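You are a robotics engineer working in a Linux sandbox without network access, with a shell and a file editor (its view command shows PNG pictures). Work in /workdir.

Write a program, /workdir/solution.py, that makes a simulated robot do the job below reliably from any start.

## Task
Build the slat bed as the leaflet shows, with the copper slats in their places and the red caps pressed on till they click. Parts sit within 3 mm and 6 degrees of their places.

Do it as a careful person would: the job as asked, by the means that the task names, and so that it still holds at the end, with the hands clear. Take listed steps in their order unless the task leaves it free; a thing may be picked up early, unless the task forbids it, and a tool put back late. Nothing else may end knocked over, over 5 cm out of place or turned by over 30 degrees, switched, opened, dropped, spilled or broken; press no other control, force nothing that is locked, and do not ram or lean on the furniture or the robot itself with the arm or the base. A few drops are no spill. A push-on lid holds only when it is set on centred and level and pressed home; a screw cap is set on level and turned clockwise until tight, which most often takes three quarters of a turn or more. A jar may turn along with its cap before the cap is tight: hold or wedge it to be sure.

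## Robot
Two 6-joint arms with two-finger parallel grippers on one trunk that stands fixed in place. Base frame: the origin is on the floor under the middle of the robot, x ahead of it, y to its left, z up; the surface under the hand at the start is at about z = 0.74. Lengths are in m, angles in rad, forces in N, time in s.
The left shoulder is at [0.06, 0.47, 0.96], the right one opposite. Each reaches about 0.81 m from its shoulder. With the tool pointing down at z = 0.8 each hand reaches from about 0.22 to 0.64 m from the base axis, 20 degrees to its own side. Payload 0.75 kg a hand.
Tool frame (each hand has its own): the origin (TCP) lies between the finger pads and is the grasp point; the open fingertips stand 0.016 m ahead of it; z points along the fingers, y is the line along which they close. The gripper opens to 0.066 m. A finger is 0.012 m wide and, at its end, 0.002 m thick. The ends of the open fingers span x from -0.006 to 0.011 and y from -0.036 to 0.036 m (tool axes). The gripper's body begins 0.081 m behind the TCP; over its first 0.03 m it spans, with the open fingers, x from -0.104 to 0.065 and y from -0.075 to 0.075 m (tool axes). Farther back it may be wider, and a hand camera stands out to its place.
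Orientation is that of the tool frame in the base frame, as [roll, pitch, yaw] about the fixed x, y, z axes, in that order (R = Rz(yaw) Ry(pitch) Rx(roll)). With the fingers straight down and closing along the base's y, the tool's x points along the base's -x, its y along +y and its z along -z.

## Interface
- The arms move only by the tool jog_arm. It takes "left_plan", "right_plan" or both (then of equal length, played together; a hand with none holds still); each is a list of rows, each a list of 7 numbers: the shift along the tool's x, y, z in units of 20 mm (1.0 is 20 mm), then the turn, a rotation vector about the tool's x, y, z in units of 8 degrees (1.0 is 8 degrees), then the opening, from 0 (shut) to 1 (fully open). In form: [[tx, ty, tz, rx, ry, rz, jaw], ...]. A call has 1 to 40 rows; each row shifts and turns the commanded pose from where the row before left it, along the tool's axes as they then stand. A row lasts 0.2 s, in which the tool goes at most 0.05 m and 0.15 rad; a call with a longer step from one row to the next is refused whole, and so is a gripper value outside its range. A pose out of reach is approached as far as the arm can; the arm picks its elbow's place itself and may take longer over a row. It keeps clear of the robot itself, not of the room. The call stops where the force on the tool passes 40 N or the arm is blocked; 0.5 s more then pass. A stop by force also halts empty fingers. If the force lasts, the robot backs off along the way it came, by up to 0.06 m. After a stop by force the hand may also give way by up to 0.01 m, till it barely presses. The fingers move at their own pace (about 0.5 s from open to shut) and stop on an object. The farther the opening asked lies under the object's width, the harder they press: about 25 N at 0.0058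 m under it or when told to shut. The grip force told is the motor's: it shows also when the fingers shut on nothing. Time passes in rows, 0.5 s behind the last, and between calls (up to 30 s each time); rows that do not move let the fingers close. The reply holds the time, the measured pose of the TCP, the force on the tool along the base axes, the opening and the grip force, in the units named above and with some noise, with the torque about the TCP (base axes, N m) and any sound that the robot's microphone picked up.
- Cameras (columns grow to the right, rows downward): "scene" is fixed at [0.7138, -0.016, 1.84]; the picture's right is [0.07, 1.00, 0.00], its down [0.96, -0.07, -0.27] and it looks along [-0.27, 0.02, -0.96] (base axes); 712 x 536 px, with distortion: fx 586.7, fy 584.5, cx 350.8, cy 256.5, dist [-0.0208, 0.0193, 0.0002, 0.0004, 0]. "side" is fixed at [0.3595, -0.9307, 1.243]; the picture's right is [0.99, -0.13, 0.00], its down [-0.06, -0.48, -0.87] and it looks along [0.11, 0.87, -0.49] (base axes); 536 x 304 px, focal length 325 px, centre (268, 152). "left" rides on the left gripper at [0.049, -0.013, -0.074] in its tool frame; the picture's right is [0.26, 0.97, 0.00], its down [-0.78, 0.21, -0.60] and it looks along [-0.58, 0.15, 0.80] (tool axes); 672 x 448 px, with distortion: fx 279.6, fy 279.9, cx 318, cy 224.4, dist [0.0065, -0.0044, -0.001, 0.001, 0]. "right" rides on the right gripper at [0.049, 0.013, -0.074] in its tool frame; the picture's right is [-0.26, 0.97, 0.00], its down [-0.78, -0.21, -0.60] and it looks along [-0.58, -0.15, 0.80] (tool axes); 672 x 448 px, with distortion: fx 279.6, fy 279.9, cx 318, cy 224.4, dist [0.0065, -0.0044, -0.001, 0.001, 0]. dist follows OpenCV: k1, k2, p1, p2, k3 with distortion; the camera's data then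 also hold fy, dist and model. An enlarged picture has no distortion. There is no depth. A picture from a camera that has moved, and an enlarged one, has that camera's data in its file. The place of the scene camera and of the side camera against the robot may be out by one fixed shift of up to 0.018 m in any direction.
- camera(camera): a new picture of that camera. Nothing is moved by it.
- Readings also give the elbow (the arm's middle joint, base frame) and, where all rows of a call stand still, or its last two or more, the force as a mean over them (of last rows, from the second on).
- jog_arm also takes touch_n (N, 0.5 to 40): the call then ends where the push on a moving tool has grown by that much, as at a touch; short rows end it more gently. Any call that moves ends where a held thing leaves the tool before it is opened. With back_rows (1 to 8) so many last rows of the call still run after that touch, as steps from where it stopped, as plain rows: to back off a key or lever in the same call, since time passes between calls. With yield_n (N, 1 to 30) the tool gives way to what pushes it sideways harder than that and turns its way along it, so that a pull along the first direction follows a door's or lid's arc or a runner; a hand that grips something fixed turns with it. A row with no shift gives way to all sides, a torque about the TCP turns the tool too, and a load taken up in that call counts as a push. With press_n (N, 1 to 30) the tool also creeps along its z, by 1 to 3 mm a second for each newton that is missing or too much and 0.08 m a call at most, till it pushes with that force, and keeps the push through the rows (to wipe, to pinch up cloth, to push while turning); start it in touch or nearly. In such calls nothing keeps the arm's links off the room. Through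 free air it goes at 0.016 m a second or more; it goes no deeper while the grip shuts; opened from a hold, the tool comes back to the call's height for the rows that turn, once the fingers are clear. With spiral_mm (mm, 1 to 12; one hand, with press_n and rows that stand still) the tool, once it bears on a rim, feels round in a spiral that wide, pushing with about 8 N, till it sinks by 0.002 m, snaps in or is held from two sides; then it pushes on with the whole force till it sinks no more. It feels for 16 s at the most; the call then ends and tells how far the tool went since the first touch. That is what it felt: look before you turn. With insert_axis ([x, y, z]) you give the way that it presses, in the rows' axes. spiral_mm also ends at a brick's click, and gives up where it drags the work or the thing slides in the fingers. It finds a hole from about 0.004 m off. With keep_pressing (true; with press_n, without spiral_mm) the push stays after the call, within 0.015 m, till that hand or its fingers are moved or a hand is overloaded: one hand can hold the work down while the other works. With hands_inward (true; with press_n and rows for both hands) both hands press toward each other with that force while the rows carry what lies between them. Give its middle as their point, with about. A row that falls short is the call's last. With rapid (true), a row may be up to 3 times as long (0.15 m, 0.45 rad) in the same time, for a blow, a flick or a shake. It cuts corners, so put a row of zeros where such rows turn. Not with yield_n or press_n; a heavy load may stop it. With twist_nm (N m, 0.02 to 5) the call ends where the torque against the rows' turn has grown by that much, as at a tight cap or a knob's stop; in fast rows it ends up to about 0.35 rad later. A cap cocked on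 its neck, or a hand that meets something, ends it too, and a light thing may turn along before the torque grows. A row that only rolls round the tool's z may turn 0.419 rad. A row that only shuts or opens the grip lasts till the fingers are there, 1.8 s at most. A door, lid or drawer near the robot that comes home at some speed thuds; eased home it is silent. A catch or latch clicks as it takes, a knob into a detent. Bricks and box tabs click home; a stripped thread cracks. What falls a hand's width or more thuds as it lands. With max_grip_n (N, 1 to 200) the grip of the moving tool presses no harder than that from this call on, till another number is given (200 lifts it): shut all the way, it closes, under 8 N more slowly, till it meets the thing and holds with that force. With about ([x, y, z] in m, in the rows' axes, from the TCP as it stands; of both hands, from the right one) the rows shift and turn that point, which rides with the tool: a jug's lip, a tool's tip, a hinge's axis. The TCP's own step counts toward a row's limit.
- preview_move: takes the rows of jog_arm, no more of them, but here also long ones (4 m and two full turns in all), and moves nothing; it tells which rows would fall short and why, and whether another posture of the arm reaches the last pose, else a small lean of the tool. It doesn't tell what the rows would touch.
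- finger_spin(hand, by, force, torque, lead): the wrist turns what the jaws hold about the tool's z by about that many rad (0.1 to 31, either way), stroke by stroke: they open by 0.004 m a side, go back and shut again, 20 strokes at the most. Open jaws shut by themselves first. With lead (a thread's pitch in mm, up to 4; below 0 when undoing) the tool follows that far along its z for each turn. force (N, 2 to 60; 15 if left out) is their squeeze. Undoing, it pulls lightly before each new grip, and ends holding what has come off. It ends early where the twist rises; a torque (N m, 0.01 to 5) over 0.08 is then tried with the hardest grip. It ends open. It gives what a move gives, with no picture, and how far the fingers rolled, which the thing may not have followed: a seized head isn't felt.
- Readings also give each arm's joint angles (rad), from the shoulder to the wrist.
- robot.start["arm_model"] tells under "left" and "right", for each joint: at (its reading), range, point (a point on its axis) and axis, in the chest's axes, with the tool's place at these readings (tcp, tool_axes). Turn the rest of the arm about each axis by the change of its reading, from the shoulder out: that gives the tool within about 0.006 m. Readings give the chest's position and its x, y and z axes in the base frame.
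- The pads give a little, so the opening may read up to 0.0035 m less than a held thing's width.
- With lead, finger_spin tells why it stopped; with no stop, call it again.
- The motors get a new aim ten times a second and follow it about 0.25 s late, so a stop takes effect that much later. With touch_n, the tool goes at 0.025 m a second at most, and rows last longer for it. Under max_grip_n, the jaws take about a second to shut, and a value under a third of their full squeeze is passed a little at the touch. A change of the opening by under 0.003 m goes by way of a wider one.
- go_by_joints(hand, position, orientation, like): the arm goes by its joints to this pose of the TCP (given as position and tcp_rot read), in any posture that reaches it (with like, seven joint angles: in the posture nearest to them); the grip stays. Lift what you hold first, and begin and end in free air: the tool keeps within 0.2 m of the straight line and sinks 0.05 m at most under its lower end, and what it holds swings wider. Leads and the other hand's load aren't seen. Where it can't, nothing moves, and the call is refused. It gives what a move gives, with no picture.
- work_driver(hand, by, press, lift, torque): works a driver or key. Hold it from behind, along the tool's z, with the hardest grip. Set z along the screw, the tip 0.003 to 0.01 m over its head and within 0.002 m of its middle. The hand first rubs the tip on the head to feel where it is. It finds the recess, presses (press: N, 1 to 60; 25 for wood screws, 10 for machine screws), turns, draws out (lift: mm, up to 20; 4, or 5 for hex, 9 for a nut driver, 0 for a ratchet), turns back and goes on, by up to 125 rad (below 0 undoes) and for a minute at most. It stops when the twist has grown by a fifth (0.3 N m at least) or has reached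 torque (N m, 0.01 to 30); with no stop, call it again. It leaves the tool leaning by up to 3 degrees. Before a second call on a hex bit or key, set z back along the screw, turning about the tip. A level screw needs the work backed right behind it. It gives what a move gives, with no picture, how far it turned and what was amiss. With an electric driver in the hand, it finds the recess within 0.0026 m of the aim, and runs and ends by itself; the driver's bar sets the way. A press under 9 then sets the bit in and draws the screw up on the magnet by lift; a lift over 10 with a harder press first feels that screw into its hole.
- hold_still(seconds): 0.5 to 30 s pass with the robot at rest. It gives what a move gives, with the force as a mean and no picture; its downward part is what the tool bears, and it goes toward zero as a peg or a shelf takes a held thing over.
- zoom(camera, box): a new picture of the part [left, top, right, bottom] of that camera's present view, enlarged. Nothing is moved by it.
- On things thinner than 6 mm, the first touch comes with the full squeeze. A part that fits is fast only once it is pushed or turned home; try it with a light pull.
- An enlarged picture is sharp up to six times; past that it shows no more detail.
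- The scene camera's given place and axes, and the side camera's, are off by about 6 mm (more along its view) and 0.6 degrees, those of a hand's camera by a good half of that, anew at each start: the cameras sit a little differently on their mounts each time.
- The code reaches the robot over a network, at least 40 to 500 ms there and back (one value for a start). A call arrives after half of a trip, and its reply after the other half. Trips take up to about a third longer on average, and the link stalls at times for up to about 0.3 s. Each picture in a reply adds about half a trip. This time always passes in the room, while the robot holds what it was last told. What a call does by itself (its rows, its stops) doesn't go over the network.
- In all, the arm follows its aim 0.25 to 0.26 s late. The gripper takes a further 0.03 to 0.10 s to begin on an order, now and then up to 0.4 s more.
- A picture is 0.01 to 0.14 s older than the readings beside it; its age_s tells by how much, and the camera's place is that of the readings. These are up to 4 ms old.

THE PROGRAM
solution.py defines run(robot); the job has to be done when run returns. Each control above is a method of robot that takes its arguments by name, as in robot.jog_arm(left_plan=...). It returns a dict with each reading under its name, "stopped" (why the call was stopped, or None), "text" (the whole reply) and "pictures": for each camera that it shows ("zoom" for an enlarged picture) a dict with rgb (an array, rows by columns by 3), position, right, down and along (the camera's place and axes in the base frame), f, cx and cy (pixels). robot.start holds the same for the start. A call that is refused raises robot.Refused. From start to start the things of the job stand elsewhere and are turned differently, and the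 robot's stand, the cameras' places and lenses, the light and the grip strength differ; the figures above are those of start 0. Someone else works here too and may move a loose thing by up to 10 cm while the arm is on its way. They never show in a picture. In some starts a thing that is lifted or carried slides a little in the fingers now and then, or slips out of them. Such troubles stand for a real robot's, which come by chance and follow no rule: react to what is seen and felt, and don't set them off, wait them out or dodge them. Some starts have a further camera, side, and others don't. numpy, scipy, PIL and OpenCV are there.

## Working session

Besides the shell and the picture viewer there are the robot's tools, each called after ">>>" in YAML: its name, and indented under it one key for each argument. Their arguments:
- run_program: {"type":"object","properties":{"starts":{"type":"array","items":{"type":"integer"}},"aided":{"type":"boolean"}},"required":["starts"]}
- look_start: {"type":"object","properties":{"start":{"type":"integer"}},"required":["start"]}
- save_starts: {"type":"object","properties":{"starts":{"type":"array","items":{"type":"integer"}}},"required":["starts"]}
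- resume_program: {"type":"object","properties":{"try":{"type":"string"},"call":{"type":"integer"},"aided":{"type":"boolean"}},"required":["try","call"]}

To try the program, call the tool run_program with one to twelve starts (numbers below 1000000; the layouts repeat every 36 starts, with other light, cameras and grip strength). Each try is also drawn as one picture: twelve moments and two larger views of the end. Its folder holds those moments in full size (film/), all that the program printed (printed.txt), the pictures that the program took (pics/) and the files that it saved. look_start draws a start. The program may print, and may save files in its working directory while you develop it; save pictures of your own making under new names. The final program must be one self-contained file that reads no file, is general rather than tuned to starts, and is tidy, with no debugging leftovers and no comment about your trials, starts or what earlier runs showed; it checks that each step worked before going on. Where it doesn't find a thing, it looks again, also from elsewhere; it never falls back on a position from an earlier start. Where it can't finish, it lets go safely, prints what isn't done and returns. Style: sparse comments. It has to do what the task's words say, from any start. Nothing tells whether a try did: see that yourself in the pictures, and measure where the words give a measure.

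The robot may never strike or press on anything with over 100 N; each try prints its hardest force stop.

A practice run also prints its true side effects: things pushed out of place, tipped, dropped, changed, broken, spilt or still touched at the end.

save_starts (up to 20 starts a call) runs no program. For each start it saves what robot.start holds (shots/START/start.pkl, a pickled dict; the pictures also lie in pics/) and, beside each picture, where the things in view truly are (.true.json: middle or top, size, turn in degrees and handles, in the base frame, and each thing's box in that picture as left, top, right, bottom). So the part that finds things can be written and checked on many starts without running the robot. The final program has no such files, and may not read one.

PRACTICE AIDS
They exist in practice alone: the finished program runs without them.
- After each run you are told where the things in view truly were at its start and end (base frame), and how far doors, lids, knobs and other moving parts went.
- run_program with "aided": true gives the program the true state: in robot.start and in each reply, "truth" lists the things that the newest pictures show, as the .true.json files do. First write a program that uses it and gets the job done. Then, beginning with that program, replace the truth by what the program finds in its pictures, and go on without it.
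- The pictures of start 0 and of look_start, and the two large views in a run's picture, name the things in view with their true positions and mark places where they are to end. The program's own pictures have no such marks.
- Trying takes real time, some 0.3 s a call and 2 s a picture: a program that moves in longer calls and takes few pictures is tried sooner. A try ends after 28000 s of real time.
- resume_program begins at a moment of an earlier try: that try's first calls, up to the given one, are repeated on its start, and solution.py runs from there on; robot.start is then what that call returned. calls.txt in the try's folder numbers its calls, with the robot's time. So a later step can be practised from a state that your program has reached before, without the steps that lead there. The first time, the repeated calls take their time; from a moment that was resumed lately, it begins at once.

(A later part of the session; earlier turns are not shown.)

```bash
cd /workdir; cat src/d_cell.py
```

```text
# ---------------------------------------------------------------- the robot

class Cell:
    """Moves the arms, takes pictures and keeps what is known of the table."""

    def __init__(self, robot):
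        self.robot, self.world, start = robot, World(), robot.start
        self.arms = [Arm(self.world, start, side) for side in ("left", "right")]
        self.pictures = start["pictures"]
        self.scene = Node(self.world, camera_pose(self.pictures["scene"]), spread((11, 11, 14), 0.6))
        self.lens = Node(self.world, pose(), spread(0, 0))
        self.things, self.bounds = [], []
        self.adrift = True
        self.clicked = False

    def other(self, arm):
        return self.arms[arm is self.arms[0]]

    def bodies(self, *but):
        return [thing.body for thing in self.things if thing not in but]

    def all_bodies(self):
        return self.bodies() + [body for arm in self.arms for body in arm.bodies(loaded=False)]

    def act(self, control, **arguments):
        try:
            reply = control(**arguments)
        except self.robot.Refused as refusal:
            stopped = str(refusal)
        else:
            stopped = reply["stopped"]
            self.clicked |= bool(re.search(r"heard:.*(snap|click)", reply["text"]))
            for arm in self.arms:
                arm.update(reply)
        if stopped:
            self.adrift = True
            for arm in self.arms:
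                arm.aim_at(arm.q)
            raise Trouble(stopped)

    def send(self, aims, wait=0):
        """Plays aims, given for one arm or both, after so many rows that leave time for the jaws."""
        rows = {arm: [[0] * 6] * wait + arm.rows(aims[arm]) for arm in aims}
        count = max(map(len, rows.values())) + 2
        plans = {arm.side + "_plan": [row + [arm.asked / FULL_OPENING] for row in (plan + [[0] * 6] * count)[:count]]
                 for arm, plan in rows.items()}
        for i in range(0, count, 40):
            self.act(self.robot.jog_arm, **{name: plan[i:i + 40] for name, plan in plans.items()})

    def move(self, arm, postures, opening=None):
        if opening is not None:
            arm.asked = opening
        self.send({arm: arm.lead(postures)}, wait=0 if opening is None else 2)
        if arm.lost:
            raise Trouble(f"the {arm.held.name} is no longer in the hand")

    def jump(self, arm, q):
        """Goes to a posture by the joints, which also makes the commanded pose a known one."""
        T = pose(arm.shoulder) @ links(q)[2]
        angles = [np.arctan2(T[2, 1], T[2, 2]), -np.arcsin(T[2, 0]), yaw_of(T)]
        arm.aim_at(q)
        self.act(self.robot.go_by_joints, hand=arm.side, position=T[:3, 3].tolist(),
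                 orientation=list(map(float, angles)), like=np.insert(q * arm.signs, 2, 0).tolist())

    def crowded(self, arm, postures, room=0.02):
        others = self.other(arm).bodies()
        return any(gap(arm.bodies(q), others, room) < room for q in postures[::-2])

    def rise(self, arm):
        """Postures that take the hand, or what it holds, up to where it can travel."""
        short = CRUISE - lowest(arm.bodies())
        if short < 3 * MM:
            return []
        clear = backed(arm.T, min(0.035, short))
        if arm.held or arm.solve(clear) is None:
            clear = arm.drawn_in(raised(arm.T, min(0.045, short)))
        top = raised(clear, arm.T[2, 3] + short + MM - clear[2, 3])
        return arm.line(top) if arm.held and arm.solve(top) is not None else arm.line(clear, arm.drawn_in(top))

    def passage(self, arm, first, last, room):
        """A swing between two postures that keeps off the other arm, drawn in or turned aside if need be."""
        def detours(q):
            drawn_in = np.r_[q[0], -0.35, 1.95, q[3:]]
            aside = [q + np.r_[turn, -0.1, 0.15, 0, 0, 0] for turn in (0.3, -0.3, 0.6, -0.6)]
            return [[], [(q + drawn_in) / 2], [drawn_in]] + [[via] for via in aside]

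        @functools.lru_cache(None)
        def leg(a, b):
            path = arm.swing(np.array(a), np.array(b))
            free = not self.crowded(arm, path, room) and all(gap(arm.bodies(q), bounds) > 0 for q in path[::2])
            return path if free else None

        bounds = self.bounds if all(gap(arm.bodies(q), self.bounds) > 0 for q in (first, last)) else []
        ways = [[first, *out, *back, last] for out in detours(first) for back in detours(last)]
        for stops in sorted(ways, key=lambda w: len(w) / 10 + np.linalg.norm(np.diff(w, axis=0)[:, :3], axis=1).sum()):
            legs = [(tuple(a), tuple(b)) for a, b in zip(stops, stops[1:])]
            if all(leg(*ends) for ends in legs):
                return [q for ends in legs for q in leg(*ends)]
        return None

    def travel(self, arm, q, then=(), opening=None):
        """Goes up, over to a posture and on along straight lines; an idle other arm makes way."""
        up, onward, other = self.rise(arm), arm.line(*then, start=arm.bodies(q)[0][1]), self.other(arm)
        first = (up or [arm.q])[-1]
        if not (other.held or other.busy or q is arm.rest) and self.crowded(arm, up + arm.swing(first, q) + onward):
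            self.travel(other, other.rest)
        path = self.passage(arm, first, q, 0.02) or self.passage(arm, first, q, 0.008)
        if path is None or self.crowded(arm, onward, 0.008):
            raise Trouble("the arms are in each other's way")
        if up and opening is not None:
            self.move(arm, up)
            up = []
        self.move(arm, up + path + onward, opening)

    def park(self):
        for arm in sorted(self.arms, key=lambda a: -a.T[2, 3]):
            if self.adrift or abs(arm.q - arm.rest).max() > 0.1:
                self.travel(arm, arm.rest, opening=None if arm.held else FULL_OPENING)
        if self.adrift:
            for arm in self.arms:
                self.jump(arm, arm.rest)
            self.adrift = False

    def shoot(self, arm=None, focus=None):
        """A picture by the scene camera or a hand's, enlarged around the focus points if any."""
        name = arm.side if arm else "scene"
        if arm:
            self.lens.reset(pose(), spread(0.15, 0.06), arm.camera)
        else:
            self.lens.reset(pose(), spread((0.3, 0.3, 1), 0.02), self.scene)
        picture = None
        if focus is not None:
            data, local = self.pictures[name], carry(inv(self.lens.T), focus)
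            size = np.array(data["rgb"].shape[1::-1])
            u = (data["cx"], data["cy"]) + data["f"] * local[:, :2] / np.maximum(local[:, 2:], 0.03)
            half = size / 2 * max(1 / 6, (np.ptp(u, axis=0) / size).max())
            if (half < 0.4 * size).all():
                middle = np.clip((u.min(0) + u.max(0)) / 2, half, size - half)
                box = np.r_[middle - half, middle + half].tolist()
                picture = self.robot.zoom(camera=name, box=box)["pictures"]["zoom"]
        return View(picture or self.robot.camera(camera=name)["pictures"][name], self.lens)

    def rating(self, fit):
        """The share of its first thing's edges that a fit finds, unless it sinks that thing or puts it on a twin."""
        main = fit.things[0]
        middle = main.shape.box.mean(0)
        on_twin = any(np.linalg.norm(carry(t.T, middle) - carry(fit.T, middle)) < 0.008
                      for t in self.things if t.shape is main.shape and t is not main)
        sunk = lowest([(main.shape, fit.T)]) < TABLE - 0.008
        return 0 if fit.count[main] < 8 or on_twin or sunk else fit.share[main]

    def match(self, view, things, leeway=(), least=0.45):
        """Fits things to a picture, and takes the result if the first of them is really there.

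        A poor fit is tried again with the leeway: nodes and how much further they may have moved."""
        main, fit = things[0], Fit(view, things, self.all_bodies)
        for node, sigma in leeway:
            if fit.count[main] >= 8 and self.rating(fit) < main.shape.usual:
                tight = self.world.cov.copy()
                node.loosen(sigma)
                wider = Fit(view, things, self.all_bodies)
                if self.rating(wider) > max(0.6, self.rating(fit) + 0.13):
                    fit = wider
                else:
                    self.world.cov = tight
        if self.rating(fit) < least:
            return False
        fit.accept()
        return True

    def around(self, thing, margin=0.02):
        return carry(thing.T, corners(*zip(thing.shape.low - margin, thing.shape.high + margin)))
```

```bash
cd /workdir; sed -n 1,400p src/e_job.py
```

```text
# ---------------------------------------------------------------- the job

# seat: pose in the frame; entry: height over the seat at which the part begins to go in;
# depth: how far it is lowered from there to see whether it does
Step = namedtuple("Step", "name kind seat entry depth")
# turn: the turn of the part, among those that leave it alike, in which the hand takes it
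Leg = namedtuple("Leg", "arm turn end")


def seat(x, y, z, yaw=0.0):
    return flat(x * MM, y * MM, z * MM, yaw)


def leaflet():
    steel = [slot for slot in range(1, 11) if slot not in COPPER_SLOTS]
    slat_base, cap_base = COMB_BASE + NOTCH_FLOOR, BLOCK_TOP + FENCE_BASE
    steps = [Step("pan", PAN, seat(0, 0, FLOOR), 0, 0)]
    steps += [Step("comb", COMB, seat(0, y, COMB_BASE), (BLOCK_TOP - COMB_BASE) * MM, 0.015) for y in (COMB_Y, -COMB_Y)]
    steps += [Step(name, SLAT, seat(NOTCHES[slot - 1], 0, slat_base, np.pi / 2), (COMB_TOP - NOTCH_FLOOR) * MM, 0.012)
              for name, slots in (("copper slat", COPPER_SLOTS), ("steel slat", steel)) for slot in slots]
    steps += [Step("fence", FENCE, seat(0, y, BLOCK_TOP), (PIN_TOP - BLOCK_TOP) * MM, 0.009) for y in (PIN_Y, -PIN_Y)]
    steps += [Step("cap", CAP, seat(x, y, cap_base), (PIN_TOP - cap_base) * MM, 0.007)
              for x in (PIN_X, -PIN_X) for y in (PIN_Y, -PIN_Y)]
    return steps


ROUGH = spread((5, 5, 0.3), (0.1, 0.1, 1.5))
ROCKED = spread(1.5, (0.8, 0.5, 0.5))
IN_HOLDER = spread((1.2, 0.5, 0.3), (0.5, 0.1, 0.25))
IN_PADS = spread((1.2, 0.25, 1.2), (0.4, 1.0, 0.25))
SLIP = spread((1.5, 0.05, 1.5), (0.1, 1.5, 0.05))
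SETTLE = spread(1.5, (1.5, 0.7, 0.7))


class Job(Cell):
    def __init__(self, robot):
        super().__init__(robot)
        self.todo = leaflet()
        self.frame = self.tray = self.rack = None
        self.edge = self.part = None

    # ------------------------------------------------------------ finding things

    def add(self, name, shape, T, sigma, kind=None, parent=None):
        self.things.append(Thing(name, shape, Node(self.world, T, sigma, parent), kind))
        return self.things[-1]

    def parts(self, name):
        return [t for t in self.things if t.name.endswith(name)]

    def grounded(self, T):
        """The pose set down on the floor of a tray or on the table."""
        on_tray = any((abs(carry(inv(t.T), T[:3, 3]))[:2] < t.shape.high[:2]).all() for t in (self.tray, self.rack) if t)
        return flat(T[0, 3], T[1, 3], TABLE + TRAY_FLOOR * MM * on_tray, yaw_of(T))

    def contents(self, holder):
        return [t for t in self.things if t.node.parent is holder.node]

    def places(self, thing, view):
        """Where an overview shows what may be the thing, on the table or a tray."""
        twins = [t for t in self.parts(thing.name) if t is not thing and t.T[2, 3] > TABLE - 0.01]
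        old = thing.T
        for T in sorted(candidates(view, thing.name), key=lambda T: np.linalg.norm(T[:2, 3] - old[:2, 3]) > 0.15):
            if any(distance_to(*t.body, raised(T, 0.008)[None, :3, 3], 0.02) < 0.012 for t in twins):
                continue
            if thing.kind:
                T = self.grounded(T @ flat(0, 0, 0, yaw_of(self.tray.T) * (thing.kind is CAP)))
                if T[0, 3] < self.edge or gap([(thing.shape, raised(T, 0.002))], self.bounds + [self.rack.body]) <= 0:
                    continue
            ahead = (self.frame.T[:3, 3] - T[:3, 3]) @ T[:3, 1] if thing is self.tray else old[:3, 0] @ T[:3, 0]
            yield T if ahead >= 0 else T @ flat(0, 0, 0, np.pi)

    def locate(self, thing, view, arm):
        """Tries the places where a thing has been and those an overview suggests, each with an enlarged picture."""
        old, parent = thing.node.local, thing.node.parent
        for T, holder in thing.homes + [(T, None) for T in self.places(thing, view)]:
            thing.node.reset(T, 2 * SETTLE if holder else ROUGH * (1, 1, 1, 1, 1, thing.kind is not CAP), holder)
            if holder is None:
                self.follow(thing, arm.camera if arm else self.scene)
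            context = self.contents(thing) + [t for t in self.things if t.node is holder]
            if self.match(self.shoot(arm, self.around(thing, 0.03)), [thing] + context):
                return True
        thing.node.reset(old, ROUGH, parent)
        return False

    def follow(self, thing, camera):
        """A place read off a picture shares that camera's error."""
        eye, at, S = camera.T[:3, 3], thing.T[:3, 3], camera.sensitivity()
        shift = S[:3] + np.cross(S[3:].T, at).T
        shift -= np.outer((at - eye) / (at - eye)[2], shift[2])
        shift -= np.outer(np.cross((0, 0, 1), at), S[5])
        G = np.eye(len(self.world.x))
        G[thing.node.slots] += np.linalg.solve(thing.node.axes(), np.vstack([shift, np.zeros((2, len(G))), S[5]]))
        self.world.cov = G @ self.world.cov @ G.T

    def overviews(self):
        """Pictures of the table: by the scene camera, then from above by each free hand."""
        for _ in range(2):
            self.park()
            yield self.shoot(), None
        for arm, side in itertools.product(self.arms, (0.08, 0.35)):
            target = np.array([self.edge + 0.2, side * arm.outward, TABLE])
            options = [q for q in arm.viewpoints(target, (0.42, 0.35), (70, 55), (0, -30, 30))
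                       if gap(arm.bodies(q), self.bounds) > 0.015]
            if options and not arm.held:
                self.travel(arm, options[0], opening=FULL_OPENING)
                yield self.shoot(arm), arm

    def find(self, *missing):
        for view, arm in self.overviews():
            missing = [thing for thing in missing if not self.locate(thing, view, arm)]
            if not missing:
                return
        raise Trouble(f"cannot find the {missing[0].name}")

    def survey(self):
        away = flat(0, 0, 0)
        for arm in self.arms:
            self.jump(arm, arm.rest)
        self.adrift = False
        self.edge = Chart(self.shoot(), 0).table_edge()
        self.frame = self.add("frame", FRAME, away, ROUGH)
        self.tray = self.add("tray", TRAY, away, ROUGH)
        self.rack = self.add("rack", RACK, away, ROUGH)
        for y in TRAY_COMBS:
            self.add("comb", COMB.shape, seat(0, y, HOLDER_FLOOR), IN_HOLDER, COMB, self.tray.node)
        for y in NOTCHES:
            self.add("slat", SLAT.shape, seat(0, y, HOLDER_FLOOR), IN_HOLDER, SLAT, self.rack.node)
        self.find(self.frame, self.tray, self.rack)
        far = max(t.box()[:, 0].max() for t in (self.frame, self.tray, self.rack))
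        self.bounds = [(BACKDROP, flat(far + 0.04, 0, TABLE))]
        self.tell_slats()
        self.find(*(self.add(kind.name, kind.shape, away, ROUGH, kind) for kind in [PAN] + [FENCE] * 2 + [CAP] * 4))

    def tell_slats(self):
        view = self.shoot(focus=self.around(self.rack))
        top = np.linspace((-0.055, 0, 0.039), (0.055, 0, 0.039), 40)

        def redness(slat):
            colour = view.colour(carry(slat.T, top))
            return np.median(colour[:, 0] - colour[:, 2])

        for rank, slat in enumerate(sorted(self.parts("slat"), key=redness, reverse=True)):
            slat.name = "copper slat" if rank < len(COPPER_SLOTS) else "steel slat"

    def calibrate(self, arm):
        """Looks at known things from the postures in which the arm is least known."""
        supply = min((self.tray, self.rack), key=lambda t: np.linalg.norm(t.T[:3, 3] - arm.shoulder))
        middle = (self.frame.T[:3, 3] + supply.T[:3, 3]) / 2
        options = []
        for distances in ((0.24, 0.33), (0.42,), (0.5,), (0.6,)):
            if len(options) < 15:
                options += [(q, target) for target in (self.frame.T[:3, 3], middle)
                            for q in arm.viewpoints(target + (0, 0, 0.03), distances, (35, 55, 80), range(-60, 61, 30))
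                            if gap(arm.bodies(q), self.bounds) > 0.015]

        def ignorance(option):
            now, arm.joints.q = arm.q, option[0]
            value = doubt(arm.tool, self.frame.node, carry(arm.T, [(0.15, 0, 0), (0, 0.15, 0), (-0.15, 0, 0)]))
            arm.joints.q = now
            return value

        seen = 0
        for _ in range(min(9, len(options))):
            first = min(options, key=lambda o: strain(o[0]) + abs(o[0][3:]).max() / 3 + (o[1] is middle))
            q, _ = choice = max(options, key=ignorance) if seen else first
            options = [o for o in options if o is not choice]
            self.travel(arm, q)
            context = [supply] + self.contents(supply) + self.parts("fence") if seen else []
            seen += self.match(self.shoot(arm), [self.frame] + context)
            if seen == 5:
                return
        raise Trouble(f"the {arm.side} camera does not make out the frame")

    # ------------------------------------------------------------ planning

    def has_room(self, kind, hold, extra, obstacles):
        hand = gripper(hold.tool, (kind.thickness + extra) * MM)
        return lowest(hand) > TABLE + 1.5 * MM and gap(hand[1:], obstacles, 0.008) >= 0.008 \
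            and gap(hand[:1], obstacles, 0.0015) >= 0.0015

    def route(self, part, goal, start=None):
        """The legs that take a part to a pose: one, or two with a handover in the air."""
        kind, obstacles = part.kind, self.bodies(part) + self.bounds
        starts = {arm: holds(arm, kind, part.T if start is None else start) for arm in self.arms}
        ends = {arm: holds(arm, kind, goal) for arm in self.arms}
        verdicts = {}
        for arm in self.arms:
            if arm.held is part and start is None:
                slid = [np.linalg.norm(untwist(inv(part.T @ T) @ arm.T) / ROW) for T, _ in grips(kind)]
                hold = Hold(0, int(np.argmin(slid)), part.T, arm.T, arm.q)
                starts, verdicts = {arm: [hold], self.other(arm): []}, {id(hold): True}

        def free(first, last):
            for hold, extra in ((first, kind.wide), (last, kind.slack)):
                if id(hold) not in verdicts:
                    verdicts[id(hold)] = self.has_room(kind, hold, extra, obstacles)
                if not verdicts[id(hold)]:
                    return False
            return True

        options = [(a.cost + b.cost + 0.08 * abs(a.q - b.q).max(), arm, a, arm, b)
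                   for arm in self.arms for a in starts[arm] for b in ends[arm] if a.grip == b.grip]
        if kind is not CAP:
            options += [(a.cost + b.cost + 2.5, arm, a, self.other(arm), b)
                        for arm in self.arms for a in starts[arm] for b in ends[self.other(arm)]]
        for _, giver, first, taker, last in sorted(options, key=lambda o: o[0]):
            if giver is taker:
                if free(first, last):
                    return [Leg(giver, inv(part.T) @ first.at, last)]
                continue
            for turn in (0, 1):
                if grips_agree(kind, first.grip, last.grip, turn) and free(first, last):
                    meeting = self.meeting(kind, giver, first, taker, last, turn)
                    if meeting:
                        return [Leg(giver, inv(part.T) @ first.at, meeting), Leg(taker, flat(0, 0, 0, np.pi * turn), last)]
        return None

    def meeting(self, kind, giver, first, taker, last, turn):
        options = []
        for x, y, yaw in itertools.product((0.32, 0.39), (-0.08, 0, 0.08), np.radians(range(0, 360, 30))):
            pair = []
            for arm, hold, k in ((giver, first, 0), (taker, last, turn)):
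                at = flat(x, y, CRUISE + 0.01, yaw + np.pi * k)
                tool = at @ grips(kind)[hold.grip][0]
                q = arm.solve(tool, 0.08)
                if q is None or arm.solve(backed(tool, 0.09), 0.02) is None:
                    break
                pair.append(Hold(strain(q) + 0.1 * abs(q - hold.q).max(), hold.grip, at, tool, q))
            else:
                options.append(pair)
        for a, b in sorted(options, key=lambda pair: pair[0].cost + pair[1].cost)[:6]:
            if a.cost + b.cost < 2 and gap(giver.bodies(a.q, 0.02, False), taker.bodies(b.q, 0.03, False), 0.015) >= 0.015:
                return a
        return None

    def free_spots(self, keep_clear=()):
        """Places on the table or the trays where a cap can stand with room for the fingers."""
        ring = np.array(circle(0, 0, 0.003, 0.028, 12) + circle(0, 0, 0.003, 0.014, 6) + [(0, 0, 0.003)])
        outer = np.array(circle(0, 0, 0.03, 0.04, 16))
        span = np.vstack([self.tray.box(), self.rack.box()])
        bodies = self.bodies() + self.bounds + list(keep_clear)
        for x in np.arange(self.edge + 0.03, span[:, 0].max(), 0.02):
            for y in np.arange(span[:, 1].min(), span[:, 1].max(), 0.02):
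                T = self.grounded(flat(x, y, TABLE))
                points = carry(T, np.vstack([ring, outer]))
                if all(distance_to(*body, points, 0.002) >= 0.002 for body in bodies):
                    yield T

    # ------------------------------------------------------------ taking and putting

    def neighbours(self, part):
        holder = next((t for t in self.things if t.node is part.node.parent), None)
        if holder is None:
            return []
        near = [t for t in self.contents(holder) if t is not part and gap([t.body], [part.body], 0.04) < 0.04]
        return [holder] + near

    def poise(self, arm, thing, grip):
        """Looks at a thing from above the grip."""
        self.travel(arm, arm.need(arm.lookout(thing.T @ grip)), opening=FULL_OPENING)
        giver = self.other(arm)
        if giver.held is thing:
            node, sigma = giver.pads, SLIP
        else:
            node, sigma = thing.node, spread((1, 0.5, 0.2) if thing.node.parent else (1.5, 1.5, 0.2), (0.1, 0.1, 0.3))
        node.loosen(sigma)
        if not self.match(self.shoot(arm), [thing] + self.neighbours(thing), [(node, 4 * sigma)]):
            raise Trouble(f"the {thing.name} is not where it was")

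    def grasp(self, arm, thing, kind, grip):
        tool = thing.T @ grip
        depth = (thing.shape.high[2] - kind.tips[0] * MM + 0.005) / -tool[2, 2]
        self.move(arm, arm.line(backed(tool, depth), tool), (kind.thickness + kind.wide) * MM)
        level, upright = arm.miss(tool, [PAD])
        if level > 5 * MM or upright > 5 * MM:
            raise Trouble(f"the fingers do not get down to the {thing.name}")
        self.move(arm, [], 0)
        if not -3.5 < arm.opening / MM - kind.thickness < 2.5 or arm.opening < 0.8 * MM:
            raise Trouble(f"the fingers missed the {thing.name}")

    def take(self, arm, part, turn, number):
        grip, giver = grips(part.kind)[number][0], self.other(arm)
        self.poise(arm, part, turn @ grip)
        if giver.held is not part:
            part.homes = [(part.node.local, part.node.parent)]
        self.grasp(arm, part, part.kind, turn @ grip)
        slide = untwist(inv(part.T @ turn @ grip) @ arm.T) * (1, 0, 1, 0, 1, 0)
        arm.pads.reset(pose(PAD), IN_PADS, arm.tool)
        part.node.reset(inv(grip @ twist(slide) @ pose(PAD)), spread(0, 0), arm.pads)
        arm.held = part
        if giver.held is part:
            giver.held = None
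            self.move(giver, [], (part.kind.thickness + part.kind.wide) * MM)
            self.move(giver, giver.line(backed(giver.T, 0.08)))

    def fetch(self, part, legs):
        """Takes a part and hands it on if need be. Returns the hand that then has it."""
        self.part = part
        for arm, turn, end in legs:
            if arm.held is not part:
                self.take(arm, part, turn, end.grip)
            if arm is not legs[-1].arm:
                self.travel(arm, end.q)
        return arm

    def release(self, arm, holder=None):
        part, arm.held = arm.held, None
        part.node.reset(part.T if holder is None else inv(holder.T) @ part.T, SETTLE, holder)
        self.move(arm, [], (part.kind.thickness + part.kind.slack) * MM)

    def watch(self, watcher, part, normal):
        """Posts the free hand where its camera has a good side view of a part."""
        worker = self.other(watcher)
        busy, marks = worker.bodies(), carry(part.T, part.shape.skin[::max(1, len(part.shape.skin) // 40)])
        target, solid = marks.mean(0), worker.bodies(loaded=False) + self.bodies(part)

        def merit(q):
            own = watcher.bodies(q, FULL_OPENING)
            camera = own[0][1] @ watcher.camera.local
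            local, sight = carry(inv(camera), marks), target - camera[:3, 3]
            seen = (abs(local[:, :2]) < local[:, 2:] * (1.0, 0.7)).all(1) & ~hidden(camera[:3, 3], marks, solid + own[:1])
            distance = np.linalg.norm(sight)
            return seen.mean() * (0.3 + abs(sight @ normal) / distance) / np.sqrt(distance)

        options = watcher.viewpoints(target, (0.27, 0.35, 0.45), (18, 28, 40), (-75, -50, -25, 0, 25, 50))
        ranked = sorted([(merit(q) - 0.3 * strain(q), q) for q in options] + [(1.35 * merit(watcher.q), None)],
                        key=lambda o: -o[0])
        for _, q in ranked:
            if q is None:
                return self.move(watcher, [], FULL_OPENING) if watcher.asked < FULL_OPENING else None
            if gap(watcher.bodies(q, FULL_OPENING), busy + self.bounds, 0.04) >= 0.04 \
                    and not self.crowded(watcher, watcher.swing(watcher.q, q)):
                return self.travel(watcher, q, opening=FULL_OPENING)

    def inspect(self, arm, part):
        """Measures a part against the frame, with as many cameras as it takes."""
        context = [self.frame] + [t for t in self.contents(self.frame) if t.kind in (COMB, FENCE) and t is not part]
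        focus, seen = self.around(part, 0.045 if part.kind is CAP else 0.025), 0
        node, sigma = (arm.pads, SLIP) if arm.held else (part.node, SETTLE)
        node.loosen(sigma)
        for camera, box in ((self.other(arm), focus), (arm, None), (None, focus)):
            seen += self.match(self.shoot(camera, box), [part] + context, [(node, 2.5 * sigma), (node, 6 * sigma)])
            if seen > 1 and doubt(part.node, self.frame.node, part.box()) < 0.45 * MM:
                break
        if not seen:
            raise Trouble(f"lost sight of the {part.name}")

    def offsets(self, part, goal):
        """How far the lower corners of a part lie from a pose in the frame: along, across and over it."""
        ends = part.shape.box[::2] * (1, part.kind is PAN, 0)
        return carry(inv(goal) @ inv(self.frame.T) @ part.T, ends) - ends

    def insert(self, arm, step, goal):
        """Lowers the held part into its seat; where it catches, lifts it and aims off by what it missed."""
        part, aim = arm.held, np.zeros(6)

        def tool_at(height):
            return self.frame.T @ raised(goal @ twist(aim), height) @ inv(part.T) @ arm.T

        hover, engaged = step.entry + 0.014, max(0, step.entry - step.depth)
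        over = tool_at(max(hover, CRUISE - (self.frame.T @ goal)[2, 3]))
        self.travel(arm, arm.need(arm.drawn_in(over)), [tool_at(hover)])
        self.watch(self.other(arm), part, part.T[:3, 1])
        part.homes.append((goal, self.frame.node))
        for _ in range(8):
            self.inspect(arm, part)
            self.move(arm, arm.line(tool_at(step.entry + 0.004), tool_at(engaged)))
            self.inspect(arm, part)
            offsets, miss = self.offsets(part, goal), untwist(inv(self.frame.T @ goal) @ part.T)
            if offsets[:, 2].max() < engaged + max(0.002, step.depth / 2) \
                    and abs(offsets[:, :2]).max() < (3 if step.entry else 1.6) * MM:
                home = raised(arm.T, -offsets[:, 2].mean() - 1.5 * MM)
                if step.entry:
                    self.move(arm, arm.line(home))
                if arm.miss(home, [PAD])[1] < 6 * MM or step.kind is CAP:
                    return self.release(arm, self.frame.node)
            miss[0] -= np.clip(miss[4] / np.radians(2), -1, 1) * MM
            aim = np.clip(aim - miss * (0.6, 0.6, 0, 0, 0, 0.5), -spread(4, 1), spread(4, 1))
            self.move(arm, arm.line(raised(arm.T, 0.01), tool_at(hover)))
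        raise Trouble(f"the {part.name} does not go in")

    def set_down(self, arm, T):
        part = arm.held
        tool = T @ inv(part.T) @ arm.T
        over = arm.drawn_in(raised(tool, CRUISE - T[2, 3]))
        self.travel(arm, arm.need(over), [raised(tool, 0.01), raised(tool, -2 * MM)])
        self.release(arm)
        part.node.reset(self.grounded(part.T), ROUGH / 2)

    def clear_away(self, cap, swept):
        for T in sorted(self.free_spots(swept), key=lambda T: np.linalg.norm((T - cap.T)[:3, 3]))[:40]:
            if legs := self.route(cap, T):
                return self.set_down(self.fetch(cap, legs), legs[0].end.at)
        raise Trouble("no place to stand a cap")

    def relay(self, caps, goal):
        """Stands one of the caps on the table, or on a free pin, from where a hand can take it to the goal."""
```

```bash
cd /workdir; sed -n '400,$p' src/e_job.py
```

```text
        """Stands one of the caps on the table, or on a free pin, from where a hand can take it to the goal."""
        def remoteness(spot):
            return max(np.linalg.norm(arm.shoulder - spot[0][:3, 3]) for arm in self.arms) + 0.06 * bool(spot[1])

        spots = sorted(((T, None) for T in self.free_spots()), key=remoteness)[:30]
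        spots += [(self.frame.T @ step.seat, step) for step in self.todo[1:]]
        for cap, (T, step) in itertools.product(caps, sorted(spots, key=remoteness)):
            if self.route(cap, goal, T) and (legs := self.route(cap, T)):
                arm, at = self.fetch(cap, legs), legs[0].end.at
                self.insert(arm, step, inv(self.frame.T) @ at) if step else self.set_down(arm, at)
                return cap
        raise Trouble("no way to pass a cap on")

    def thumb(self, cap, top):
        """An arm and a pose in which its shut fingertips rest on a cap's top."""
        options = []
        for arm, heading, lean in itertools.product(self.arms, range(0, 360, 20), (0, 10, 20, 30, 40, 48)):
            R = pointing(np.radians(heading), np.radians(lean))
            tool = pose(top - R @ (0.009 if lean else 0.0035, 0, 0.0165), R)
            q = arm.solve(tool, 0.03)
            if q is not None and arm.solve(arm.lookout(tool)) is not None:
                options.append((strain(q) + (lean / 30) ** 2 + 0.3 * abs(q - arm.q).max(), arm, tool))
        for _, arm, tool in sorted(options, key=lambda o: o[0]):
            if gap(gripper(raised(tool, 0.003), 0), self.bodies(cap) + self.bounds, 0.005) >= 0.005:
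                return arm, tool
        raise Trouble("a cap is out of reach")

    def press(self, cap, goal):
        """Pushes a cap down with the shut fingertips, harder and harder until it clicks."""
        arm, tool = self.thumb(cap, carry(self.frame.T @ goal, (0, 0, (CAP_TOP + 2) * MM)))
        self.travel(arm, arm.need(arm.lookout(tool)), opening=0)
        self.move(arm, arm.line(raised(tool, 0.015), tool))
        easy, drift = arm.aim, np.zeros(3)
        for force in (8, 14, 19, 23, 27, 31):
            J = joint_axes(arm.q, pose(-links(arm.q)[2][:3, 3]))
            drift = drift + 0.7 * (arm.T - tool)[:3, 3] * (1, 1, 0)
            aim = easy - GIVE * J[2] * force - np.linalg.solve(J, np.r_[drift, 0, 0, 0])
            self.send({arm: list(np.linspace(arm.aim, aim, 4)[1:])})
            if self.clicked or arm.miss(tool, [PAD])[0] > 0.008:
                break
        self.send({arm: list(np.linspace(arm.aim, easy, 4)[1:])})
        self.move(arm, arm.line(raised(tool, 0.02), arm.lookout(tool)))
        self.move(arm, [], FULL_OPENING)
        return arm

    def fit(self, step):
        goal = self.frame.T @ step.seat
        loose = [arm.held for arm in self.arms if arm.held] or [t for t in self.parts(step.name) if t.seat is None]
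        loose.sort(key=lambda t: (t is not self.part, np.linalg.norm(t.T[:3, 3] - goal[:3, 3])))
        part, legs = next(((t, legs) for t in loose if (legs := self.route(t, goal))), (loose[0], None))
        if legs is None and step.kind is CAP:
            part = self.relay(loose, goal)
            legs = self.route(part, goal)
        if legs is None:
            raise Trouble(f"no way to take the {part.name} to its place")
        goal = inv(self.frame.T) @ legs[-1].end.at
        arm = self.fetch(part, legs)
        self.clicked = False
        self.insert(arm, step, goal)
        self.move(arm, self.rise(arm))
        self.move(arm, [], FULL_OPENING)
        self.verify(arm, part, goal, 4.5 if step.kind is CAP else 2.5)
        if step.kind is CAP:
            self.fasten(part, goal)
        part.seat, self.part = goal, None

    def verify(self, arm, part, goal, tolerance):
        self.inspect(arm, part)
        if abs(self.offsets(part, goal)).max() > tolerance * MM:
            raise Trouble(f"the {part.name} does not sit right")

    def fasten(self, cap, goal):
        for _ in range(3):
            if not self.clicked:
                arm = self.press(cap, goal)
                cap.node.loosen(spread((0.5, 0.5, 2), (1, 1, 0)))
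                self.verify(arm, cap, goal, 4.5)
        if not self.clicked and self.offsets(cap, goal)[:, 2].mean() > MM:
            raise Trouble("a cap does not click")

    # ------------------------------------------------------------ the frame

    def reach_cost(self, centres, yaws, reach):
        """How awkward the remaining steps are with the frame at each of these places."""
        lengthwise = np.c_[np.cos(yaws), np.sin(yaws)]
        crosswise = lengthwise[:, ::-1] * (-1, 1)
        total = 0
        for step in self.todo:
            supply = np.mean([t.T[:3, 3] for t in self.parts(step.name) if t.seat is None], axis=0)
            home = min(self.arms, key=lambda a: np.linalg.norm(a.shoulder - supply))
            spot = centres + step.seat[0, 3] * lengthwise + step.seat[1, 3] * crosswise
            axis = crosswise if step.kind is SLAT else lengthwise
            costs = []
            for arm in self.arms:
                way = spot - arm.shoulder[:2]
                distance = np.linalg.norm(way, axis=1)
                along = distance if step.kind is CAP else abs((way * axis).sum(1))
                spare = reach ** 2 - distance ** 2 + along ** 2
                gain = {"cap": 0.1, "pan": 0.125}.get(step.name, 0.16)
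                stretch = np.maximum(0, along - np.sqrt(np.maximum(spare, 0))) / gain
                costs.append(np.where((spare < 0) | (stretch > 1), 30 + 100 * distance, stretch ** 2)
                             + 0.35 * (arm is not home))
            total = total + np.minimum(*costs)
        return total

    def frame_goal(self):
        """The place for the frame that best trades reach against the way there."""
        here = self.frame.T
        moves = corners(np.arange(-0.2, 0.021, 0.01), np.arange(-0.08, 0.081, 0.01), np.radians(range(-30, 31, 10)))
        moves[abs(moves) < 1e-9] = 0
        centres, yaws = here[:2, 3] + moves[:, :2], yaw_of(here) + moves[:, 2]
        fixed = [t for t in self.things if t.kind is not CAP and self.frame.node not in t.node.lineage()]
        points = np.vstack([carry(t.T, t.shape.skin[::3])[:, :2] for t in fixed])
        points = points[np.linalg.norm(points - here[:2, 3], axis=1) < 0.4]

        def room(move):
            local = (points - here[:2, 3] - move[:2]) @ rot_z(yaw_of(here) + move[2])[:2, :2]
            return (abs(local) - FRAME.high[:2]).max(1).min()

        near_side = centres[:, 0] - np.c_[abs(np.cos(yaws)), abs(np.sin(yaws))] @ FRAME.high[:2]
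        cost = self.reach_cost(centres, yaws, 0.585) + 1.5 * moves.any(1) + 10 * np.linalg.norm(moves[:, :2], axis=1) \
            + 5 * abs(moves[:, 2]) + 30 * np.maximum(0, self.edge - near_side) + 100 * (centres[:, 0] < self.edge + 0.06)
        needed = min(0.015, room(np.zeros(3)) - 2 * MM)
        best = next(i for i in np.argsort(cost) if all(room(moves[i] * share) >= needed for share in (1, 0.66, 0.33)))
        return flat(*centres[best], TABLE, yaws[best]) if moves[best].any() else None

    def sliding_grips(self, goal):
        """Grips on the frame's walls, for both hands if they can, that pull it straight to the goal."""
        here, obstacles = self.frame.T, self.bodies(self.frame, *self.contents(self.frame)) + self.bounds
        pull = (goal - here)[:3, 3] + (-1e-3, 0, 0)
        pull /= np.linalg.norm(pull)
        options = {arm: [] for arm in self.arms}
        for arm, (kind, yaw) in itertools.product(self.arms, ((LONG_WALL, 0), (END_WALL, np.pi / 2))):
            for hold in holds(arm, kind, here @ flat(0, 0, 0, yaw)):
                last = goal @ inv(here) @ hold.tool
                q = arm.solve(last, 0.06)
                above = arm.solve(arm.lookout(hold.tool))
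                if q is not None and above is not None and hold.tool[:3, 3] @ pull > here[:3, 3] @ pull - 0.05 \
                        and self.has_room(kind, hold, kind.wide, self.bodies() + self.bounds) \
                        and gap(gripper(last, 0.03), obstacles, 0.008) >= 0.008:
                    lever = hold.tool[:3, 3] - here[:3, 3]
                    options[arm].append((0.5 * (hold.cost + strain(q)) - 5 * lever @ pull, np.cross(pull, lever)[2],
                                         arm, kind, hold, (above, hold.q, q)))
        teams = [(a[0] + b[0] + ((a[1] + b[1]) / 0.07) ** 2 + (0.15 / (abs(a[1] - b[1]) + 0.02)) ** 2, (a, b))
                 for a, b in itertools.product(*options.values())]
        teams += [(a[0] + (a[1] / 0.03) ** 2 + 12, (a,)) for arm in self.arms for a in options[arm]]
        for _, team in sorted(teams, key=lambda t: t[0]):
            if len(team) == 1 or all(gap(self.arms[0].bodies(a, 0.04), self.arms[1].bodies(b, 0.04)) >= 0.02
                                     for a, b in itertools.product(team[0][-1], team[1][-1])):
                return [(arm, kind, hold.tool) for _, _, arm, kind, hold, _ in team]
        raise Trouble("the frame is out of reach")

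    def slide(self, goal):
        team = self.sliding_grips(goal)
        hands = [arm for arm, _, _ in team]
        start = self.frame.T
        goal = inv(start) @ goal
        for arm, _, tool in team:
            self.poise(arm, self.frame, inv(start) @ tool)
            arm.busy = True
        for arm, kind, tool in team:
            self.grasp(arm, self.frame, kind, inv(start) @ tool)
        goal, targets = self.frame.T @ goal, {arm: arm.T for arm in hands}
        for _ in range(14):
            here = self.frame.T
            left = untwist(inv(here) @ goal)
            size = max(np.linalg.norm(left[:3]), abs(left[5]) * 0.2)
            if size < 0.006 or any(arm.miss(targets[arm], [PAD])[0] > 0.035 for arm in hands):
                break
            shift = here @ twist(left * min(1, 0.025 / size)) @ inv(here)
            before = np.mean([arm.T[:3, 3] for arm in hands], axis=0)
            self.send({arm: arm.lead([arm.need(between(targets[arm], shift @ targets[arm], share)) for share in eased(5)])
                       for arm in hands})
            targets = {arm: shift @ T for arm, T in targets.items()}
            moved = np.mean([arm.T[:3, 3] for arm in hands], axis=0) - before
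            self.frame.node.reset(flat(*(here[:2, 3] + moved[:2]), TABLE, yaw_of(here)), ROUGH)
            self.follow(self.frame, self.scene)
            if not self.match(self.shoot(focus=self.around(self.frame)), [self.frame]):
                break
        self.send({arm: list(np.linspace(arm.aim, arm.q - trail(arm.q).mean(0), 4)[1:]) for arm in hands})
        for arm, kind, _ in team:
            self.move(arm, [], (kind.thickness + kind.wide) * MM)
        for arm in hands:
            self.move(arm, self.rise(arm))
            arm.busy = False
        self.frame.node.loosen(ROCKED)
        for camera in [None] + hands:
            self.match(self.shoot(camera, None if camera else self.around(self.frame)), [self.frame])

    def place_frame(self):
        """Slides the frame to where every place in it can be reached, if it is not there."""
        for _ in range(3):
            goal = self.frame_goal()
            if goal is None:
                return
            swept = [(SWEEP, between(self.frame.T, goal, share)) for share in (0, 0.5, 1, 1.1)]
            for cap in self.parts("cap"):
                if cap.seat is None and gap([cap.body], swept) < 0.02:
                    self.clear_away(cap, swept)
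            self.slide(goal)

    # ------------------------------------------------------------ the whole

    def recover(self):
        """Frees the hands after a step went wrong, and makes sure of the frame and the part in question."""
        for arm in self.arms:
            arm.busy = False
            if arm.held and arm.opening < arm.held.kind.thickness * MM / 3:
                arm.held.node.reset(self.grounded(arm.held.T), ROUGH)
                arm.held = None
        for arm in self.arms:
            if not arm.held and arm.asked < FULL_OPENING:
                self.move(arm, [], min(FULL_OPENING, max(arm.asked, arm.opening + 0.007)))
        self.park()
        doubtful = [self.frame]
        if self.part and not any(arm.held for arm in self.arms):
            holders = [node for _, node in self.part.homes] + [self.part.node.parent]
            doubtful += [t for t in (self.tray, self.rack) if t.node in holders] + [self.part]
        for thing in doubtful:
            leeway = [(thing.node, ROUGH if thing.node.parent is None else 3 * SETTLE)]
            if not self.match(self.shoot(focus=self.around(thing)), [thing] + self.contents(thing), leeway):
                self.find(thing)

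    def attempt(self, action, *args):
        troubles = []
        while len(troubles) < 7:
            try:
                if troubles:
                    self.recover()
                return action(*args)
            except Trouble as trouble:
                troubles.append(trouble)
        raise troubles[-1]

    def order_caps(self):
        """The pins nearest to the caps come last: till then they can serve to pass a cap on."""
        supply = np.mean([cap.T[:3, 3] for cap in self.parts("cap")], axis=0)
        home = min((arm.shoulder for arm in self.arms), key=lambda at: np.linalg.norm(at - supply))
        self.todo[-4:] = sorted(self.todo[-4:], key=lambda s: -np.linalg.norm((self.frame.T @ s.seat)[:3, 3] - home))

    def build(self):
        self.survey()
        for arm in self.arms:
            self.attempt(self.calibrate, arm)
        self.attempt(self.place_frame)
        self.order_caps()
        while self.todo:
            self.attempt(self.fit, self.todo[0])
            self.todo.pop(0)
        self.attempt(self.park)

    def let_go(self):
        """Puts what is still held back where it came from, and takes the hands away."""
        for arm in self.arms:
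            arm.busy = False
            with contextlib.suppress(Trouble):
                if arm.held:
                    part, (T, holder) = arm.held, arm.held.homes[0]
                    legs = self.route(part, holder.T @ T if holder else T) or self.route(part, self.grounded(part.T))
                    if legs:
                        self.set_down(self.fetch(part, legs), legs[-1].end.at)
        for arm in self.arms:
            with contextlib.suppress(Trouble):
                if arm.held:
                    self.release(arm)
        with contextlib.suppress(Trouble):
            self.park()


def run(robot):
    job = Job(robot)
    try:
        job.build()
    except Trouble as trouble:
        job.let_go()
        print(f"Stopped: {trouble}. Not in place: {', '.join(step.name for step in job.todo) or 'nothing'}.")
    else:
        print("The slat bed is built.")
```

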